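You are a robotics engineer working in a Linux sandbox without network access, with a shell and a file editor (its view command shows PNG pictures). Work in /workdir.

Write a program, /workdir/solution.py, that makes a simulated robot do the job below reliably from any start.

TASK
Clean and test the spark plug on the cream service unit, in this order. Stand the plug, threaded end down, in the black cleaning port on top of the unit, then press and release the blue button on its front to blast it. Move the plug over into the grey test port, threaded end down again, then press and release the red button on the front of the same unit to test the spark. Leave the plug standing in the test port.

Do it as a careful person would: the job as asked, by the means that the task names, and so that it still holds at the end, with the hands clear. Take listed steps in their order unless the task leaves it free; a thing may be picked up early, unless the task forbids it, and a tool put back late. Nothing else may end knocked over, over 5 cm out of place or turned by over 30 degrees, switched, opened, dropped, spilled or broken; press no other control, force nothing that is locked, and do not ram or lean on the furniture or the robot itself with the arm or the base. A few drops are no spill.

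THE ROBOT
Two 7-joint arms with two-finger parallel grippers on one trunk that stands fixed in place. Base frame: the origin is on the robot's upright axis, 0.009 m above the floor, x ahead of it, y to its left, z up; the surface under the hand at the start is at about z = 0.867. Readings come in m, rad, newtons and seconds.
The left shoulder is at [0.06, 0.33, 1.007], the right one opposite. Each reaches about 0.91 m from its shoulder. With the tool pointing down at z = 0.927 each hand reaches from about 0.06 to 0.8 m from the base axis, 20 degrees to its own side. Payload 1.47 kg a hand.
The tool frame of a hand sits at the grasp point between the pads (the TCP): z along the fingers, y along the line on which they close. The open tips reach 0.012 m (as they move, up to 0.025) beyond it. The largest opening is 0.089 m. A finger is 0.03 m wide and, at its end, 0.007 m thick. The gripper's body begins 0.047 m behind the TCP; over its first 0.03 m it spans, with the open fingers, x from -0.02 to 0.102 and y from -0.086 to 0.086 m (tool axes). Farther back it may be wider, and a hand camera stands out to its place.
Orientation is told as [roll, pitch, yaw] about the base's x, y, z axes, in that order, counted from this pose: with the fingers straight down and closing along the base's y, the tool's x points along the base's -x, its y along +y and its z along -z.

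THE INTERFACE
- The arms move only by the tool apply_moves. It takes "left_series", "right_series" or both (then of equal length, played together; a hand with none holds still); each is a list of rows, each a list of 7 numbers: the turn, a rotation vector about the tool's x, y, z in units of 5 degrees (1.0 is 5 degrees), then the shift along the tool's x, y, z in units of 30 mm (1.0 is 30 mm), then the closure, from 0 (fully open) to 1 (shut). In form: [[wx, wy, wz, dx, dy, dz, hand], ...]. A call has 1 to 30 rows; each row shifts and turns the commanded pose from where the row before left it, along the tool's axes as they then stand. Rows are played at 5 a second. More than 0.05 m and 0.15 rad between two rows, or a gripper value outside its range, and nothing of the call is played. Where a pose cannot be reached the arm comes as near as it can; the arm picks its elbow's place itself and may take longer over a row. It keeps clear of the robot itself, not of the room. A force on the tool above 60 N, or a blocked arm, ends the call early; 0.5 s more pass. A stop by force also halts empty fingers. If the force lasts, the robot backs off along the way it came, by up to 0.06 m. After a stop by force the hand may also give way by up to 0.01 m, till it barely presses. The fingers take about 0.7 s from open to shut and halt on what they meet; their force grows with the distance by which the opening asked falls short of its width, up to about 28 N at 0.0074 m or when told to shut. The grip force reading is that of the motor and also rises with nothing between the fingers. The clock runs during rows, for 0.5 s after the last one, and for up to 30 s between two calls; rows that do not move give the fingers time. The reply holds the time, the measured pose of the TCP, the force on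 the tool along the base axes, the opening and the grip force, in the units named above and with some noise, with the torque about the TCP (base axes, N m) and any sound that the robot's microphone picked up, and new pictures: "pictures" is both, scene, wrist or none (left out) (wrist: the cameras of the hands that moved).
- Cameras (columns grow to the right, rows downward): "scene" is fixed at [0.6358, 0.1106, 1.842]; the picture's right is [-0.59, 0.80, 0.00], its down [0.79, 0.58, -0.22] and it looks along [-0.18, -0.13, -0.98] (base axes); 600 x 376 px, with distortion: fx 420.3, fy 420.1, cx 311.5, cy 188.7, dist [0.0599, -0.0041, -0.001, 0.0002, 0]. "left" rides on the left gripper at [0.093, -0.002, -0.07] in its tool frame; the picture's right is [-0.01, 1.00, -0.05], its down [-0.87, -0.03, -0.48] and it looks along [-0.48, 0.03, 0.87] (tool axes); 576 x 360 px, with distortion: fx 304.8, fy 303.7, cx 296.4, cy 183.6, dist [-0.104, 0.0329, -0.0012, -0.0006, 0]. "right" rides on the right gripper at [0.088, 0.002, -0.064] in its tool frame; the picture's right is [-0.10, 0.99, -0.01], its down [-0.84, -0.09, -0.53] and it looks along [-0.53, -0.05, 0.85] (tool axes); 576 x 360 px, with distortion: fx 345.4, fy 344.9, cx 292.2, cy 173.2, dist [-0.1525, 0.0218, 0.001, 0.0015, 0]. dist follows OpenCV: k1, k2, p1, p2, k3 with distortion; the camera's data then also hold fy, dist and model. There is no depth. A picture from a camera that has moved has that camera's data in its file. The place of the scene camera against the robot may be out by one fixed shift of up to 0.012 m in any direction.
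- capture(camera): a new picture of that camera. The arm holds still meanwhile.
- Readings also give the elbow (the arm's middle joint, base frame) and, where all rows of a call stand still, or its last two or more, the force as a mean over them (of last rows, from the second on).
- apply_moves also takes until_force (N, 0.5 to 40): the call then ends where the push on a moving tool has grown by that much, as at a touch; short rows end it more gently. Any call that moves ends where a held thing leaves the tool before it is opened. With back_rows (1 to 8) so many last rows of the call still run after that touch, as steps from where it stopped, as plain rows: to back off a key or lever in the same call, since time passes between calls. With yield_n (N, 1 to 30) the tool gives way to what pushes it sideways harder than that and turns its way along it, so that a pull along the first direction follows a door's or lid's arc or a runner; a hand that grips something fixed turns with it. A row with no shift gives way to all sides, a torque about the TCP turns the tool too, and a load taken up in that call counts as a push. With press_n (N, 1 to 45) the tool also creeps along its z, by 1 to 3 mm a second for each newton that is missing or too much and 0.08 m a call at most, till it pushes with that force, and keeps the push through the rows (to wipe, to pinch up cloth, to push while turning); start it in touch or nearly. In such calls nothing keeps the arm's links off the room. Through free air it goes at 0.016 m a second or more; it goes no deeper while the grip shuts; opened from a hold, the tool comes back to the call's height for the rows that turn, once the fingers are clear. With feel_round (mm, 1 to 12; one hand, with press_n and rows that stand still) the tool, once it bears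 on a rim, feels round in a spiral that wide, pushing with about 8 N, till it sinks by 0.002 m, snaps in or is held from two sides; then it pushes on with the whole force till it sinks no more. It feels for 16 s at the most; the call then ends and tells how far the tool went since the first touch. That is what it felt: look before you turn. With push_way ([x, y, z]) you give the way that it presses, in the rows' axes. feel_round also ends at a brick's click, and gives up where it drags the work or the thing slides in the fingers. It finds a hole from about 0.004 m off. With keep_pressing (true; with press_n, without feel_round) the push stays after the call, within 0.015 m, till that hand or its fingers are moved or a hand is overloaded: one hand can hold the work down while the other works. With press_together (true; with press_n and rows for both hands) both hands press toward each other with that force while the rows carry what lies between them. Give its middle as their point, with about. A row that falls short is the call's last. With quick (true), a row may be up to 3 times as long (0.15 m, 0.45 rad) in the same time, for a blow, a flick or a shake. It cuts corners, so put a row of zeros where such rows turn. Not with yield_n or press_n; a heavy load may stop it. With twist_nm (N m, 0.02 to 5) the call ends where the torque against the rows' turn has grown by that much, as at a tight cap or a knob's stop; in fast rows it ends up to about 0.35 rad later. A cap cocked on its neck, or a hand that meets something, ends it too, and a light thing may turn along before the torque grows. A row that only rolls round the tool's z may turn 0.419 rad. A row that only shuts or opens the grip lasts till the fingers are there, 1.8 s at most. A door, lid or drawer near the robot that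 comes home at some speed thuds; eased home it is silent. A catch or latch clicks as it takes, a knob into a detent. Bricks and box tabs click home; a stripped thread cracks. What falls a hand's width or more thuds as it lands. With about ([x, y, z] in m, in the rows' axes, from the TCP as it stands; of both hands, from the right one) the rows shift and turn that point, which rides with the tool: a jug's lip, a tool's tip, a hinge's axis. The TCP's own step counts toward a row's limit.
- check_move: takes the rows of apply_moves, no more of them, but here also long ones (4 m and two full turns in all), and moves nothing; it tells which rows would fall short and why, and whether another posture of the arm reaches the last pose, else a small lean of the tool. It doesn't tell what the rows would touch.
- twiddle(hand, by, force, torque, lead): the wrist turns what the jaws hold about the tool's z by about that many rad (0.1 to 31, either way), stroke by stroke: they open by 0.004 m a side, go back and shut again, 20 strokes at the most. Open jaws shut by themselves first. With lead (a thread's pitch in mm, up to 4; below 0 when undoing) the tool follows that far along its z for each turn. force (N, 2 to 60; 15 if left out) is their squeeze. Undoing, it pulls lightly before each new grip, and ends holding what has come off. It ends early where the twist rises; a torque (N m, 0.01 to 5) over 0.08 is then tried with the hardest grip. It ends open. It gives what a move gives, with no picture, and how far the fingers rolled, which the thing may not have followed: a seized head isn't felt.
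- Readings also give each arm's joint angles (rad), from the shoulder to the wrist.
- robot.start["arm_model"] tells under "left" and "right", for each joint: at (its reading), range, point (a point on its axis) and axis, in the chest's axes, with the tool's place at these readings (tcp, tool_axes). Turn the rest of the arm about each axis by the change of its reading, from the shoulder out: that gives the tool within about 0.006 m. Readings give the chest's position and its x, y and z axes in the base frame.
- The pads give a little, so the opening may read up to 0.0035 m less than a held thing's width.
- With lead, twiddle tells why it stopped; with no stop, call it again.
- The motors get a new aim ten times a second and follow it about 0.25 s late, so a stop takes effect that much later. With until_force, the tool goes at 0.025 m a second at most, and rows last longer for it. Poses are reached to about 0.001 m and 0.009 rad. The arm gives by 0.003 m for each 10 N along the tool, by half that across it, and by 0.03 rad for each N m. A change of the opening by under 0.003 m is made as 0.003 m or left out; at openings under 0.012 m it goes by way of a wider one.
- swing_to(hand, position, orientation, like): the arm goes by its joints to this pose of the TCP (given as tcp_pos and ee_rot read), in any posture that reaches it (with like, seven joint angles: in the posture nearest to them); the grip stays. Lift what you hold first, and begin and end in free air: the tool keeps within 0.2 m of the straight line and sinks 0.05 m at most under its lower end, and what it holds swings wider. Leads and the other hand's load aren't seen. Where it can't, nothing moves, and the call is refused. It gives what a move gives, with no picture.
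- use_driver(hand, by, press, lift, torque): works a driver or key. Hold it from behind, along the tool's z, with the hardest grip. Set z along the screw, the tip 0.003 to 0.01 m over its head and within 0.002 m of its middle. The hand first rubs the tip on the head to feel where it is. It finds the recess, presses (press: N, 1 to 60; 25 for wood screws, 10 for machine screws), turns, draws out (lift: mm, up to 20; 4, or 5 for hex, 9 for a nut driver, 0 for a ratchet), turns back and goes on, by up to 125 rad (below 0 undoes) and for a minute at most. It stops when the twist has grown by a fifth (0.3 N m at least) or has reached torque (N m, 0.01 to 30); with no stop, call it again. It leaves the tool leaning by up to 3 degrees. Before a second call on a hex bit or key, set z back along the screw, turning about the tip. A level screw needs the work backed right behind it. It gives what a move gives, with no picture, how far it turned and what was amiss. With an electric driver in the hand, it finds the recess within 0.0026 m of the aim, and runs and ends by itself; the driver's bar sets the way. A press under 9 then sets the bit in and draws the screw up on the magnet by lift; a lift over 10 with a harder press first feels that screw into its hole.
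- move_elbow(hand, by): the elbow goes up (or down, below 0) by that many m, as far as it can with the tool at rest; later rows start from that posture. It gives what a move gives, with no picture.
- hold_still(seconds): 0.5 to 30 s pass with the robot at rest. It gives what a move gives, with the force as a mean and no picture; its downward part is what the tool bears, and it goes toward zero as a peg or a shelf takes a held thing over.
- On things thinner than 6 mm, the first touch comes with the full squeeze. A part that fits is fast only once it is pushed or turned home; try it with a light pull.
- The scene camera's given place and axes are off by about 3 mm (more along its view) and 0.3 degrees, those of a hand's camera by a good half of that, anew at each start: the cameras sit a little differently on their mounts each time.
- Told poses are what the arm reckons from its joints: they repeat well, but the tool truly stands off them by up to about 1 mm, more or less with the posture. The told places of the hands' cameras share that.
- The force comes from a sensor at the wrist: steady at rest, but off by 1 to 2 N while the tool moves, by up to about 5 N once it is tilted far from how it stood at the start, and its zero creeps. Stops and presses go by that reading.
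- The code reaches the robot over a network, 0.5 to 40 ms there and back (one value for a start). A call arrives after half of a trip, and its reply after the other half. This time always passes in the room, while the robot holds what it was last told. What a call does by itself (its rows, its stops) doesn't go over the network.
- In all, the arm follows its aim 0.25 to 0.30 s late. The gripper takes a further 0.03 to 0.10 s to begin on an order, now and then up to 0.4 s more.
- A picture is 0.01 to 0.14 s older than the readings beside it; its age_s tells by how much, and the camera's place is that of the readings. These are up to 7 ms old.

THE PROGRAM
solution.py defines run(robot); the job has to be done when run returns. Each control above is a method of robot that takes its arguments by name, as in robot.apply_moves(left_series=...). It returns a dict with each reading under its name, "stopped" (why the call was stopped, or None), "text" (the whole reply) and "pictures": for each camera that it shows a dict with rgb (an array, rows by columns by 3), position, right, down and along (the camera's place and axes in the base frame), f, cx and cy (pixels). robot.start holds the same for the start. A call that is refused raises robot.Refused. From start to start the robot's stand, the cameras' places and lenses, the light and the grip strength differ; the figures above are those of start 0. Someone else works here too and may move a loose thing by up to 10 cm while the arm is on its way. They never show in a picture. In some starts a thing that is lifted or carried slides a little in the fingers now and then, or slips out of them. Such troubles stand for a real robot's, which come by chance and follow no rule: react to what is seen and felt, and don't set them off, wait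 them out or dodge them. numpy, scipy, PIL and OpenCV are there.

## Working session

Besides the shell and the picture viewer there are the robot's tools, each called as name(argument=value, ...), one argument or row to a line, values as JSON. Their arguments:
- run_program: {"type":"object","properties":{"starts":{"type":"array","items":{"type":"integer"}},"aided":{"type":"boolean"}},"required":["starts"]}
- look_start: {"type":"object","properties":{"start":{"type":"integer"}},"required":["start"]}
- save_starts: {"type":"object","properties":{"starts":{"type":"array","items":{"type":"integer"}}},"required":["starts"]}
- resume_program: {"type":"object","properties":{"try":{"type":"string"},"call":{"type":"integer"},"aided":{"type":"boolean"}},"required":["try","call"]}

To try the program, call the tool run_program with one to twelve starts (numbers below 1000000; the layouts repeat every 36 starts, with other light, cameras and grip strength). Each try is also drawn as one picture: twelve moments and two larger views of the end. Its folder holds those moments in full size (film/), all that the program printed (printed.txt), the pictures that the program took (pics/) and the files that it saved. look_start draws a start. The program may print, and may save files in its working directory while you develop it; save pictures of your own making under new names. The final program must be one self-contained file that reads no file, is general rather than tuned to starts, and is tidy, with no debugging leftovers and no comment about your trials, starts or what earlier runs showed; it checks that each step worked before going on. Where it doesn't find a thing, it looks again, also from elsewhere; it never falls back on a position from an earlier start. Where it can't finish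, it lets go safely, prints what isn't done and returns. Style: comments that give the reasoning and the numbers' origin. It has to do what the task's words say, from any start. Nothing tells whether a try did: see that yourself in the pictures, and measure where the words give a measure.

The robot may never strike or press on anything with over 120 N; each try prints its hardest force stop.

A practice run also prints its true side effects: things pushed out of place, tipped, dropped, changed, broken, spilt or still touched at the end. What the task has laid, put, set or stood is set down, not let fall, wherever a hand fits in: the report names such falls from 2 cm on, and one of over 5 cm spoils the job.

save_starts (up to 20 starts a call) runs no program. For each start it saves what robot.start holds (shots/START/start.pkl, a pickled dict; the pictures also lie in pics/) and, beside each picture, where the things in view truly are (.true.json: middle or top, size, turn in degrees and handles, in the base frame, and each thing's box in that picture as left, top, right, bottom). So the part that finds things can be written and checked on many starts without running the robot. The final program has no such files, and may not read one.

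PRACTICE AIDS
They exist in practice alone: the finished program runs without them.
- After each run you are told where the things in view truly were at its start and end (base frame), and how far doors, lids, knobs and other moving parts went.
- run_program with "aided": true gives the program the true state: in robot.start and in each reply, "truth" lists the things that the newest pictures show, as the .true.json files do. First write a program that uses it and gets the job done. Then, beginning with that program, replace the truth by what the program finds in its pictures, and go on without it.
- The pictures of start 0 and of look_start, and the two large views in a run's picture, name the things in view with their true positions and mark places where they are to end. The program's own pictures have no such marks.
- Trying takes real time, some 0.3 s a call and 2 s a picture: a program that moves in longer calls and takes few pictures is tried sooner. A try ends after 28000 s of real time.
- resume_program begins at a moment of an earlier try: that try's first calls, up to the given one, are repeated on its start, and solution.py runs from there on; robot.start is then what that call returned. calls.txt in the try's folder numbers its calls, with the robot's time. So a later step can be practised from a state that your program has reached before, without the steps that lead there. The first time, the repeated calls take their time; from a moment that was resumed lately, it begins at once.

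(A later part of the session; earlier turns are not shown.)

run_program(
  starts=[0,4,5,9,12,17],
  aided=true,
)

```text
start 0: the program ran to its end; ended at 606 s after 342 calls; force stops 0; side effects: none; picture: runs/017_start0/film.png
truly, at the start (base frame, m): used spark plug middle [0.531, 0.015, 0.914], turned 52.0 degrees; plug cleaning port top [0.715, 0.115, 0.973], turned -88.0 degrees; plug blast button middle [0.612, 0.11, 0.906], slid to -0.0 (shut 0.0, open 0.005); plug test port top [0.721, -0.01, 0.973], turned -88.0 degrees; spark test button middle [0.618, -0.015, 0.902], slid to -0.0 (shut 0.0, open 0.005); tail light bulb middle [0.508, -0.097, 0.89], turned -132.0 degrees; socket middle [0.358, 0.364, 0.88], turned -88.0 degrees; spark plug stand middle [0.532, 0.037, 0.885], turned -96.0 degrees; fuse middle [0.547, -0.131, 0.869], turned -117.0 degrees
truly, at the end (base frame, m): used spark plug middle [0.719, -0.011, 1.012], turned 63.0 degrees; plug cleaning port top [0.715, 0.115, 0.973], turned -88.0 degrees; plug blast button middle [0.612, 0.11, 0.906], slid to -0.0 (shut 0.0, open 0.005); plug test port top [0.721, -0.01, 0.973], turned -88.0 degrees; spark test button middle [0.618, -0.015, 0.902], slid to -0.0 (shut 0.0, open 0.005); spark plug stand middle [0.532, 0.037, 0.885], turned -96.0 degrees; soldering iron middle [0.587, 0.402, 0.905], turned -88.0 degrees; socket middle [0.358, 0.364, 0.88], turned -88.0 degrees; soldering iron rest middle [0.589, 0.374, 0.889], turned -88.0 degrees; soldering iron lead middle [0.699, 0.257, 0.873]; tail light bulb middle [0.508, -0.097, 0.89], turned -132.0 degrees; soldering station switch middle [0.758, 0.322, 0.913], turned to -0.0 degrees (shut 0.0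, open 50.0); M8 nut middle [0.393, 0.442, 0.87], turned -88.0 degrees; motorbike battery middle [0.609, -0.319, 0.927], turned -88.0 degrees; fuse middle [0.547, -0.131, 0.869], turned -117.0 degrees; soldering heat dial middle [0.756, 0.379, 0.902], turned to 0.0 degrees (shut 0.0, open 120.0)
truly, parts that move: plug blast button slides from 0 (shut) to 5 (open) mm: -0 at the start, -0 to 4.8 on the way, -0 at the end; spark test button slides from 0 (shut) to 5 (open) mm: -0 at the start, -0 to 4.8 on the way, -0 at the end; soldering station switch turns from 0 (shut) to 50 (open) degrees: -0 at the start, -0 to -0 on the way, -0 at the end; soldering heat dial turns from 0 (shut) to 120 (open) degrees: 0 at the start, 0 to 0 on the way, 0 at the end; socket drawer slides from 0 (shut) to 400 (open) mm: 0 at the start, 0 to 0 on the way, 0 at the end; charger voltage dial turns from 0 (shut) to 60 (open) degrees: 0 at the start, 0 to 0 on the way, 0 at the end
Trying again: the plug slipped out of the fingers.
Trying again: the plug slipped out of the fingers.
The plug is cleaned and tested, and stands in the test port.

start 4: the program ran to its end; ended at 2061 s after 1092 calls; force stops 0; side effects: none; picture: runs/017_start4/film.png
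truly, at the start (base frame, m): used spark plug middle [0.509, 0.044, 0.886], turned -44.0 degrees; plug cleaning port top [0.686, 0.131, 0.944], turned -84.0 degrees; plug blast button middle [0.586, 0.121, 0.878], slid to -0.0 (shut 0.0, open 0.005); plug test port top [0.699, 0.01, 0.944], turned -84.0 degrees; spark test button middle [0.599, 0.0, 0.874], slid to -0.0 (shut 0.0, open 0.005); tail light bulb middle [0.509, -0.146, 0.863], turned -36.0 degrees; fuse middle [0.576, -0.131, 0.843], turned -102.0 degrees; spark plug stand middle [0.505, 0.062, 0.859], turned -76.0 degrees; motorbike battery middle [0.609, -0.295, 0.899], turned -84.0 degrees; black charging clamp middle [0.645, -0.145, 0.871], turned -101.0 degrees; socket middle [0.325, 0.352, 0.856], turned -84.0 degrees; soldering iron middle [0.545, 0.402, 0.877], turned -84.0 degrees; socket drawer middle [0.414, -0.114, 0.714], slid to 0.0 (shut 0.0, open 0.389)
truly, at the end (base frame, m): used spark plug middle [0.692, 0.308, 0.848], turned -171.0 degrees; plug cleaning port top [0.686, 0.131, 0.944], turned -84.0 degrees; plug blast button middle [0.586, 0.121, 0.878], slid to -0.0 (shut 0.0, open 0.005); plug test port top [0.699, 0.01, 0.944], turned -84.0 degrees; spark test button middle [0.599, 0.0, 0.874], slid to -0.0 (shut 0.0, open 0.005); spark plug stand middle [0.503, 0.061, 0.859], turned -76.0 degrees; soldering iron middle [0.545, 0.402, 0.877], turned -84.0 degrees; tail light bulb middle [0.509, -0.146, 0.863], turned -36.0 degrees; soldering iron lead middle [0.67, 0.266, 0.847]; socket middle [0.325, 0.352, 0.856], turned -84.0 degrees; soldering iron rest middle [0.548, 0.375, 0.862], turned -84.0 degrees; fuse middle [0.576, -0.131, 0.843], turned -102.0 degrees; black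 charging clamp middle [0.645, -0.145, 0.871], turned -101.0 degrees; motorbike battery middle [0.609, -0.295, 0.899], turned -84.0 degrees; soldering station switch middle [0.715, 0.334, 0.885], turned to -0.0 degrees (shut 0.0, open 50.0); battery pack middle [0.613, -0.511, 0.868], turned -88.0 degrees
truly, parts that move: plug blast button slides from 0 (shut) to 5 (open) mm: -0 at the start, -0 to -0 on the way, -0 at the end; spark test button slides from 0 (shut) to 5 (open) mm: -0 at the start, -0 to -0 on the way, -0 at the end; socket drawer slides from 0 (shut) to 389 (open) mm: 0 at the start, 0 to 0 on the way, 0 at the end; soldering station switch turns from 0 (shut) to 50 (open) degrees: -0 at the start, -0 to -0 on the way, -0 at the end; soldering heat dial turns from 0 (shut) to 120 (open) degrees: 0 at the start, 0 to 0 on the way, 0 at the end; charger voltage dial turns from 0 (shut) to 60 (open) degrees: 0 at the start, 0 to 0 on the way, 0 at the end; battery charger switch turns from 0 (shut) to 50 (open) degrees: -0 at the start, -0 to -0 on the way, -0 at the end
Trying again: the plug slipped out of the fingers.
Trying again: the plug slipped out of the fingers.
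Trying again: the plug is not to be seen.
Trying again: the plug is not to be seen.
Trying again: the plug is not to be seen.
Trying again: the plug is not to be seen.
Trying again: the plug is not to be seen.
Trying again: the plug is not to be seen.
Trying again: the plug is not to be seen.
Trying again: the plug is not to be seen.
Trying again: the plug is not to be seen.
Trying again: the plug is not to be seen.
Trying again: the plug is not to be seen.
Trying again: the plug is not to be seen.
Trying again: the plug is not to be seen.
Trying again: the plug is not to be seen.
Stopped: too many tries have failed.
Not done: the blue button pressed with the plug in the cleaning port.
Not done: the red button pressed with the plug in the test port.

start 5: the program ran to its end; ended at 629 s after 341 calls; force stops 0; side effects: none; picture: runs/017_start5/film.png
truly, at the start (base frame, m): used spark plug middle [0.696, 0.196, 1.009], turned 105.0 degrees; plug cleaning port top [0.907, 0.274, 1.075], turned -92.0 degrees; plug blast button middle [0.793, 0.277, 1.0], slid to -0.0 (shut 0.0, open 0.005); plug test port top [0.903, 0.136, 1.075], turned -92.0 degrees; spark test button middle [0.789, 0.139, 0.996], slid to -0.0 (shut 0.0, open 0.005)
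truly, at the end (base frame, m): used spark plug middle [0.902, 0.137, 1.118], turned -72.0 degrees; plug cleaning port top [0.907, 0.274, 1.075], turned -92.0 degrees; plug blast button middle [0.793, 0.277, 1.0], slid to -0.0 (shut 0.0, open 0.005); plug test port top [0.903, 0.136, 1.075], turned -92.0 degrees; spark test button middle [0.789, 0.139, 0.996], slid to -0.0 (shut 0.0, open 0.005); spark plug stand middle [0.702, 0.216, 0.978], turned -105.0 degrees; fuse middle [0.715, 0.057, 0.961], turned -120.0 degrees; tail light bulb middle [0.652, -0.021, 0.983], turned -96.0 degrees; soldering iron lead middle [0.895, 0.417, 0.965]; soldering iron middle [0.789, 0.599, 0.999], turned -92.0 degrees; black charging clamp middle [0.727, -0.037, 0.992], turned -75.0 degrees; socket middle [0.534, 0.576, 0.975], turned -92.0 degrees; soldering iron rest middle [0.788, 0.569, 0.982], turned -92.0 degrees
truly, parts that move: plug blast button slides from 0 (shut) to 5 (open) mm: -0 at the start, -0 to 5.3 on the way, -0 at the end; spark test button slides from 0 (shut) to 5 (open) mm: -0 at the start, -0 to 5.3 on the way, -0 at the end; soldering station switch turns from 0 (shut) to 50 (open) degrees: -0 at the start, -0 to -0 on the way, -0 at the end; socket drawer slides from 0 (shut) to 441 (open) mm: 0 at the start, 0 to 0 on the way, 0 at the end; soldering heat dial turns from 0 (shut) to 120 (open) degrees: 0 at the start, 0 to 0 on the way, 0 at the end; charger voltage dial turns from 0 (shut) to 60 (open) degrees: 0 at the start, 0 to 0 on the way, 0 at the end
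Trying again: the plug slipped out of the fingers.
Trying again: the plug slipped out of the fingers.
Trying again: the fingers missed the plug.
Trying again: a move ended early: stopped in row 4 (left hand): the held thing left the tool; the commanded pose is now the measured one.
The plug is cleaned and tested, and stands in the test port.

start 9: the program ran to its end; ended at 1742 s after 756 calls; force stops 0; side effects: none; picture: runs/017_start9/film.png
truly, at the start (base frame, m): used spark plug middle [0.553, -0.589, 1.015], turned 48.0 degrees; plug cleaning port top [0.772, -0.649, 1.08], turned -128.0 degrees; plug blast button middle [0.682, -0.578, 1.006], slid to -0.0 (shut 0.0, open 0.005); plug test port top [0.687, -0.758, 1.08], turned -128.0 degrees; spark test button middle [0.597, -0.687, 1.001], slid to -0.0 (shut 0.0, open 0.005)
truly, at the end (base frame, m): used spark plug middle [0.582, -0.654, 0.972], turned -39.0 degrees; plug cleaning port top [0.772, -0.649, 1.08], turned -128.0 degrees; plug blast button middle [0.682, -0.578, 1.006], slid to -0.0 (shut 0.0, open 0.005); plug test port top [0.687, -0.758, 1.08], turned -128.0 degrees; spark test button middle [0.597, -0.687, 1.001], slid to -0.0 (shut 0.0, open 0.005); spark plug stand middle [0.568, -0.574, 0.983], turned -135.0 degrees; fuse middle [0.488, -0.746, 0.966], turned -90.0 degrees; tail light bulb middle [0.383, -0.729, 0.988], turned -73.0 degrees; black charging clamp middle [0.423, -0.778, 0.998], turned -117.0 degrees; black charging lead middle [0.557, -0.913, 0.967]; soldering iron lead middle [0.849, -0.525, 0.97]; motorbike battery middle [0.371, -0.936, 1.029], turned -128.0 degrees; socket drawer middle [0.356, -0.633, 0.819], slid to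 0.0 (shut 0.0, open 0.443); M8 washer middle [0.851, -0.885, 1.277], turned -105.0 degrees; M8 washer middle [0.822, -0.918, 1.277], turned -107.0 degrees; M8 washer middle [0.79, -0.953, 1.277], turned -128.0 degrees
truly, parts that move: plug blast button slides from 0 (shut) to 5 (open) mm: -0 at the start, -0 to -0 on the way, -0 at the end; spark test button slides from 0 (shut) to 5 (open) mm: -0 at the start, -0 to -0 on the way, -0 at the end; socket drawer slides from 0 (shut) to 443 (open) mm: 0 at the start, 0 to 0 on the way, 0 at the end; soldering station switch turns from 0 (shut) to 50 (open) degrees: -0 at the start, -0 to -0 on the way, -0 at the end; soldering heat dial turns from 0 (shut) to 120 (open) degrees: 0 at the start, 0 to 0 on the way, 0 at the end
Trying again: the plug slipped out of the fingers.
Trying again: no hand can take the plug from where it is.
Trying again: no hand can take the plug from where it is.
Trying again: no hand can take the plug from where it is.
Trying again: no hand can take the plug from where it is.
Trying again: no hand can take the plug from where it is.
Trying again: no hand can take the plug from where it is.
Trying again: no hand can take the plug from where it is.
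Trying again: no hand can take the plug from where it is.
Trying again: no hand can take the plug from where it is.
Trying again: no hand can take the plug from where it is.
Trying again: no hand can take the plug from where it is.
Trying again: no hand can take the plug from where it is.
Trying again: no hand can take the plug from where it is.
Trying again: no hand can take the plug from where it is.
Trying again: no hand can take the plug from where it is.
Trying again: no hand can take the plug from where it is.
Trying again: no hand can take the plug from where it is.
Trying again: no hand can take the plug from where it is.
Stopped: too many tries have failed.
Not done: the blue button pressed with the plug in the cleaning port.
Not done: the red button pressed with the plug in the test port.

start 12: the program ran to its end; ended at 1040 s after 544 calls; force stops 0; side effects: plug worn was dropped, not set down; picture: runs/017_start12/film.png
truly, at the start (base frame, m): used spark plug middle [0.592, -0.041, 0.887], turned 169.0 degrees; plug cleaning port top [0.79, 0.009, 0.945], turned -97.0 degrees; plug blast button middle [0.691, 0.021, 0.879], slid to -0.0 (shut 0.0, open 0.005); plug test port top [0.776, -0.111, 0.945], turned -97.0 degrees; spark test button middle [0.677, -0.1, 0.876], slid to -0.0 (shut 0.0, open 0.005); tail light bulb middle [0.511, -0.184, 0.864], turned -55.0 degrees; socket middle [0.486, 0.302, 0.856], turned -97.0 degrees; spark plug stand middle [0.598, -0.023, 0.86], turned -109.0 degrees; fuse middle [0.629, -0.19, 0.844], turned -54.0 degrees
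truly, at the end (base frame, m): used spark plug middle [0.689, 0.059, 0.85], turned 173.0 degrees; plug cleaning port top [0.79, 0.009, 0.945], turned -97.0 degrees; plug blast button middle [0.691, 0.021, 0.879], slid to -0.0 (shut 0.0, open 0.005); plug test port top [0.776, -0.111, 0.945], turned -97.0 degrees; spark test button middle [0.677, -0.1, 0.876], slid to -0.0 (shut 0.0, open 0.005); tail light bulb middle [0.511, -0.184, 0.864], turned -55.0 degrees; fuse middle [0.629, -0.19, 0.844], turned -54.0 degrees; motorbike battery middle [0.622, -0.389, 0.9], turned -97.0 degrees; socket drawer middle [0.472, -0.17, 0.716], slid to 0.0 (shut 0.0, open 0.388); black charging clamp middle [0.65, -0.308, 0.873], turned -89.0 degrees; red charging clamp middle [0.556, -0.512, 0.872], turned -110.0 degrees; spark plug stand middle [0.595, -0.023, 0.86], turned -107.0 degrees; socket middle [0.486, 0.302, 0.856], turned -97.0 degrees; M8 nut middle [0.532, 0.372, 0.845], turned -97.0 degrees; spanner middle [0.479, 0.565, 0.845], turned -77.0 degrees; black charging lead middle [0.762, -0.329, 0.846]
truly, parts that move: plug blast button slides from 0 (shut) to 5 (open) mm: -0 at the start, -0 to -0 on the way, -0 at the end; spark test button slides from 0 (shut) to 5 (open) mm: -0 at the start, -0 to -0 on the way, -0 at the end; socket drawer slides from 0 (shut) to 388 (open) mm: 0 at the start, 0 to 0 on the way, 0 at the end; charger voltage dial turns from 0 (shut) to 60 (open) degrees: 0 at the start, 0 to 0 on the way, 0 at the end; soldering station switch turns from 0 (shut) to 50 (open) degrees: -0 at the start, -0 to -0 on the way, -0 at the end; soldering heat dial turns from 0 (shut) to 120 (open) degrees: 0 at the start, 0 to 0 on the way, 0 at the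 end
Trying again: the plug slipped out of the fingers.
Trying again: the fingers missed the plug.
Trying again: the fingers missed the plug.
Trying again: the fingers missed the plug.
Trying again: no hand can take the plug from where it is.
Trying again: no hand can take the plug from where it is.
Trying again: no hand can take the plug from where it is.
Trying again: a move ended early: out of reach.
Stopped: a move ended early: out of reach.
Not done: the blue button pressed with the plug in the cleaning port.
Not done: the red button pressed with the plug in the test port.

start 17: the program ran to its end; ended at 2435 s after 1386 calls; force stops 0; side effects: none; picture: runs/017_start17/film.png
truly, at the start (base frame, m): used spark plug middle [0.594, 0.043, 0.903], turned -70.0 degrees; plug cleaning port top [0.778, 0.102, 0.961], turned -92.0 degrees; plug blast button middle [0.678, 0.106, 0.896], slid to -0.0 (shut 0.0, open 0.005); plug test port top [0.773, -0.019, 0.961], turned -92.0 degrees; spark test button middle [0.673, -0.015, 0.892], slid to -0.0 (shut 0.0, open 0.005); socket middle [0.452, 0.372, 0.872], turned -92.0 degrees; spark plug stand middle [0.595, 0.061, 0.876], turned -93.0 degrees
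truly, at the end (base frame, m): plug cleaning port top [0.778, 0.102, 0.961], turned -92.0 degrees; plug blast button middle [0.678, 0.106, 0.896], slid to -0.0 (shut 0.0, open 0.005); plug test port top [0.773, -0.019, 0.961], turned -92.0 degrees; spark test button middle [0.673, -0.015, 0.892], slid to -0.0 (shut 0.0, open 0.005); spark plug stand middle [0.595, 0.061, 0.876], turned -93.0 degrees; tail light bulb middle [0.581, -0.084, 0.88], turned -67.0 degrees; soldering iron middle [0.677, 0.39, 0.895], turned -92.0 degrees; soldering iron lead middle [0.785, 0.251, 0.864]; fuse middle [0.575, -0.161, 0.86], turned -93.0 degrees; socket middle [0.452, 0.372, 0.872], turned -92.0 degrees; soldering iron rest middle [0.676, 0.363, 0.879], turned -92.0 degrees; black charging clamp middle [0.687, -0.175, 0.889], turned -149.0 degrees; soldering station switch middle [0.836, 0.299, 0.903], turned to -0.0 degrees (shut 0.0, open 50.0); M8 nut middle [0.954, 0.118, 1.136], turned -119.0 degrees; M8 nut middle [0.955, 0.086, 1.136], turned -109.0 degrees; M8 nut middle [0.954, 0.054, 1.136], turned -84.0 degrees
truly, parts that move: plug blast button slides from 0 (shut) to 5 (open) mm: -0 at the start, -0 to 4.7 on the way, -0 at the end; spark test button slides from 0 (shut) to 5 (open) mm: -0 at the start, -0 to -0 on the way, -0 at the end; soldering station switch turns from 0 (shut) to 50 (open) degrees: -0 at the start, -0 to -0 on the way, -0 at the end; socket drawer slides from 0 (shut) to 388 (open) mm: 0 at the start, 0 to 0 on the way, 0 at the end; soldering heat dial turns from 0 (shut) to 120 (open) degrees: 0 at the start, 0 to 0 on the way, 0 at the end; electrics drawer slides from 0 (shut) to 388 (open) mm: 0 at the start, 0 to 0 on the way, 0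 at the end
Trying again: the plug slipped out of the fingers.
Trying again: the plug is not where it was seen.
Trying again: the plug slid in the fingers.
Trying again: a swing ended early: stopped (left hand): the held thing left the tool; the commanded pose is now the measured one.
Trying again: the plug is not to be seen.
Trying again: the plug is not to be seen.
Trying again: the plug is not to be seen.
Trying again: the plug is not to be seen.
Trying again: the plug is not to be seen.
Trying again: the plug is not to be seen.
Trying again: the plug is not to be seen.
Trying again: the plug is not to be seen.
Trying again: the plug is not to be seen.
Trying again: the plug is not to be seen.
Trying again: the plug is not to be seen.
Trying again: the plug is not to be seen.
Trying again: the plug is not to be seen.
Trying again: the plug is not to be seen.
Trying again: the plug is not to be seen.
Trying again: the plug is not to be seen.
Trying again: the plug is not to be seen.
Stopped: too many tries have failed.
Not done: the red button pressed with the plug in the test port.
```

```bash
cd /workdir && cat > dev/sum.sh <<'EOF'
#!/bin/bash
grep -E '^(FAKE|CLOSER|TRANSFER|PRINT|LOWER|REFUSED|SWEEP)' $1/log.txt | sed -E 's/ +/ /g; s/Plug mid/m/; s/Trying again: //; s/; the commanded.*//; s/ it found.*//' | cut -c1-135 | head -${2:-14}
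EOF
chmod +x dev/sum.sh; for s in 0:14 4:9 5:20 9:4 12:14 17:17; do echo == $s; dev/sum.sh runs/017_start${s%:*} ${s#*:}; done
```

```text
== 0:14
TRANSFER left Pose [525. 20.8 938.6] z [ 78.3 -51.9 -34.2] x [ 28.5 -18.9 94. ] 0.055 None 0.5s
FAKE DROP 0.5893957718980106
PRINT the plug slipped out of the fingers.
CLOSER_LOOK 0.350 m [ 507.5 -100.7 887.8] axis [ 4.7 18.7 98.1] err [-135.5 -163.7 -124.2] tilt 0 3.2s
CLOSER_LOOK 0.369 m [509.2 -95.4 899.4] axis [ 2. -3.2 99.9] err [-133.8 -158.4 -112.6] tilt 0 3.7s
CLOSER_LOOK 0.692 m [ 643. 64.2 1012.8] axis [ 0.9 -1.3 100. ] err [-0. 1.2 0.8] tilt 0 3.2s
TRANSFER left Pose [ 635.9 67.1 1035.1] z [ 85.5 -38.9 -34.2] x [ 31.1 -14.2 94. ] 0.055 None 0.6s
FAKE DROP 0.41823259222988174
PRINT the plug slipped out of the fingers.
CLOSER_LOOK 0.743 m [757.7 51.8 983.2] axis [ 98.7 -16.1 1.3] err [-0.3 0.8 2.2] tilt 90 2.7s
TRANSFER left Pose [ 763.8 46.1 1009.4] z [ 66.5 2.7 -74.6] x [ 73. -23.2 64.3] 0.021 0.014 127.9s
LOWER -0.006 0.0s
CLOSER_LOOK 0.347 m [505.3 -97.6 913.5] axis [-13.4 -15.8 -97.8] err [ 62.3 -137.6 38.5] tilt 90 3.2s
CLOSER_LOOK 0.706 m [443.8 40.4 876.6] axis [-10.8 99.2 6.4] err [0.8 0.4 1.6] tilt 90 3.5s
== 4:9
TRANSFER left Pose [502. 46.6 907.6] z [ 79.2 -50.6 -34.2] x [ 28.8 -18.4 94. ] 0.055 None 0.5s
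FAKE DROP 0.5530438344156027
PRINT the plug slipped out of the fingers.
CLOSER_LOOK 0.692 m [526.9 150.2 848.6] axis [-72.6 68.5 6.1] err [-0.1 -0.8 -0.4] tilt 90 3.9s
TRANSFER left Pose [500.2 169.1 877. ] z [ 38.6 -15. -91. ] x [-61.9 68.9 -37.6] 0.021 0.014 7.4s
LOWER 0.009 0.0s
TRANSFER left Pose [ 676.8 131.7 1006.3] z [ 78.1 -24.7 -57.4] x [ 54.7 -17.3 81.9] 0.055 None 0.6s
FAKE DROP 0.5855408458331448
PRINT the plug slipped out of the fingers.
== 5:20
TRANSFER left Pose [ 688.5 197.2 1032.2] z [ 91.9 -19.5 -34.2] x [33.5 -7.1 94. ] 0.055 None 0.6s
FAKE DROP 0.6383932008796388
PRINT the plug slipped out of the fingers.
CLOSER_LOOK 0.686 m [ 833.1 238.4 1117.1] axis [ -0.4 0. 100. ] err [ 0.1 -0.6 -0.9] tilt 0 3.2s
TRANSFER left Pose [ 825. 239.3 1138.7] z [ 93.3 -11. -34.2] x [34. -4. 94.] 0.055 None 0.4s
FAKE DROP 0.485603191053236
PRINT the plug slipped out of the fingers.
CLOSER_LOOK 0.693 m [ 845.1 276.5 1083.5] axis [-10.3 99.4 3.2] err [ 0.1 -1.5 -0.5] tilt 90 3.3s
TRANSFER left Pose [ 825.4 290.9 1114.5] z [ 56. -18.7 -80.7] x [-21.3 90.9 -35.8] 0.032 0.015 5.0s
PRINT the fingers missed the plug.
CLOSER_LOOK 0.679 m [ 848.3 276. 1082.8] axis [-24.4 96.9 3.9] err [ 0.3 0. -1.2] tilt 90 3.4s
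TRANSFER left Pose [ 825.3 289.8 1113.9] z [ 64.3 -30.8 -70.1] x [-19.2 82.1 -53.7] 0.032 0.015 4.8s
PRINT a move ended early: stopped in row 4 (left hand): the held thing left the tool
CLOSER_LOOK 0.708 m [ 853.3 274.5 1082.5] axis [-34.6 93.8 2.2] err [ 0.3 -0.5 -1.5] tilt 90 3.4s
TRANSFER left Pose [ 829.4 293. 1113.1] z [ 55.5 -46.4 -69.1] x [ 1.4 83.5 -55. ] 0.032 0.015 4.2s
LOWER 0.002 0.0s
TRANSFER left Pose [ 687.1 196.5 1032.3] z [ 91.9 -19.6 -34.2] x [33.5 -7.1 94. ] 0.055 None 0.6s
LOWER -0.003 0.0s
TRANSFER left Pose [ 899. 272.8 1139.9] z [ 93.8 -6.4 -34.2] x [34.1 -2.3 94. ] 0.055 None 0.4s
LOWER -0.005 0.0s
== 9:4
TRANSFER right Pose [ 545.5 -585.6 1036.4] z [ 83.1 -43.8 -34.2] x [ 30.3 -15.9 94. ] 0.055 None 0.6s
FAKE DROP 0.833239218700303
PRINT the plug slipped out of the fingers.
CLOSER_LOOK 0.633 m [ 581.3 -654.5 973. ] axis [60.5 79.3 6.9] err [-0.7 -0.5 1. ] tilt 90 3.6s
== 12:14
TRANSFER right Pose [584.8 -43.8 910.4] z [ 82.5 44.9 -34.2] x [30. 16.3 94. ] 0.055 None 0.5s
FAKE DROP 0.5499905411467794
PRINT the plug slipped out of the fingers.
CLOSER_LOOK 0.627 m [679.1 55.7 849.9] axis [ 35.3 -93.5 2.3] err [ 0.1 1.7 -0.1] tilt 90 3.6s
TRANSFER right Pose [656.5 67.6 880.5] z [ 51.7 12.5 -84.7] x [-18. -95.1 -25.1] 0.032 0.020 16.0s
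PRINT the fingers missed the plug.
CLOSER_LOOK 0.609 m [683.5 56.7 850.9] axis [-11.4 -99.2 5.2] err [-0.5 1.7 0.9] tilt 90 3.4s
CLOSER_LOOK 0 m [599. -15.1 863.3] axis [-50.3 -17.7 84.6] err [-85. -70.1 13.3] tilt 90 4.4s
CLOSER_LOOK 0 m [582.9 -92.6 867.1] axis [-47.3 15.6 86.7] err [-101.1 -147.6 17.1] tilt 90 4.1s
TRANSFER right Pose [665.5 74.7 881.9] z [ 68.8 15.6 -70.9] x [36.9 76.5 52.7] 0.032 0.020 12.5s
PRINT the fingers missed the plug.
CLOSER_LOOK 0.573 m [687. 54.1 850.1] axis [ 0.1 -99.9 4.7] err [0. 1.1 0.1] tilt 90 3.4s
CLOSER_LOOK 0 m [582.1 -55.3 871. ] axis [-11.7 33.2 -93.6] err [-104.9 -108.3 21. ] tilt 90 3.4s
CLOSER_LOOK 0.607 m [686.7 54.2 850.4] axis [ -0. -99.9 4.3] err [-0.3 1.2 0.4] tilt 90 3.4s
== 17:17
TRANSFER left Pose [587.2 46.8 925.4] z [ 82.8 -44.4 -34.2] x [ 30.1 -16.2 94. ] 0.055 None 0.6s
FAKE DROP 0.5941840795724089
PRINT the plug slipped out of the fingers.
CLOSER_LOOK 0.736 m [701.6 15.9 968.2] axis [ 47.2 -88.1 0.2] err [-0.4 0.9 -0.8] tilt 90 3.5s
TRANSFER left Pose [695.7 -4.1 995.8] z [ 41.5 22. -88.3] x [ 47.2 -88.1 0.2] 0.032 0.014 3.4s
PRINT the plug is not where it was seen.
CLOSER_LOOK 0.730 m [728.7 102.8 968.2] axis [ 61.5 -78.8 0.6] err [-0.3 0.8 -0.8] tilt 90 3.9s
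TRANSFER left Pose [724.8 81.2 999.2] z [ 37.3 28.5 -88.3] x [ 61.5 -78.8 0.6] 0.046 0.014 3.7s
REFUSED swing_to
LOWER 0.009 0.0s
TRANSFER left Pose [ 770.1 106.4 1019.8] z [ 89.6 -28.2 -34.2] x [ 32.6 -10.3 94. ] 0.055 None 0.5s
FAKE DROP 0.20654388628474904
PRINT the plug slid in the fingers.
PRINT a swing ended early: stopped (left hand): the held thing left the tool
CLOSER_LOOK 0 m [679.9 101.9 875.4] axis [-7.1 -8.4 99.4] err [-202.1 285.9 7.4] tilt 85 4.3s
CLOSER_LOOK 0 m [603.4 61.7 874.4] axis [-54.8 15.4 82.2] err [-278.6 245.7 6.4] tilt 85 3.8s
CLOSER_LOOK 0 m [588.7 99.4 877. ] axis [ 32.6 -16. 93.2] err [-293.3 283.4 9. ] tilt 85 3.6s
```

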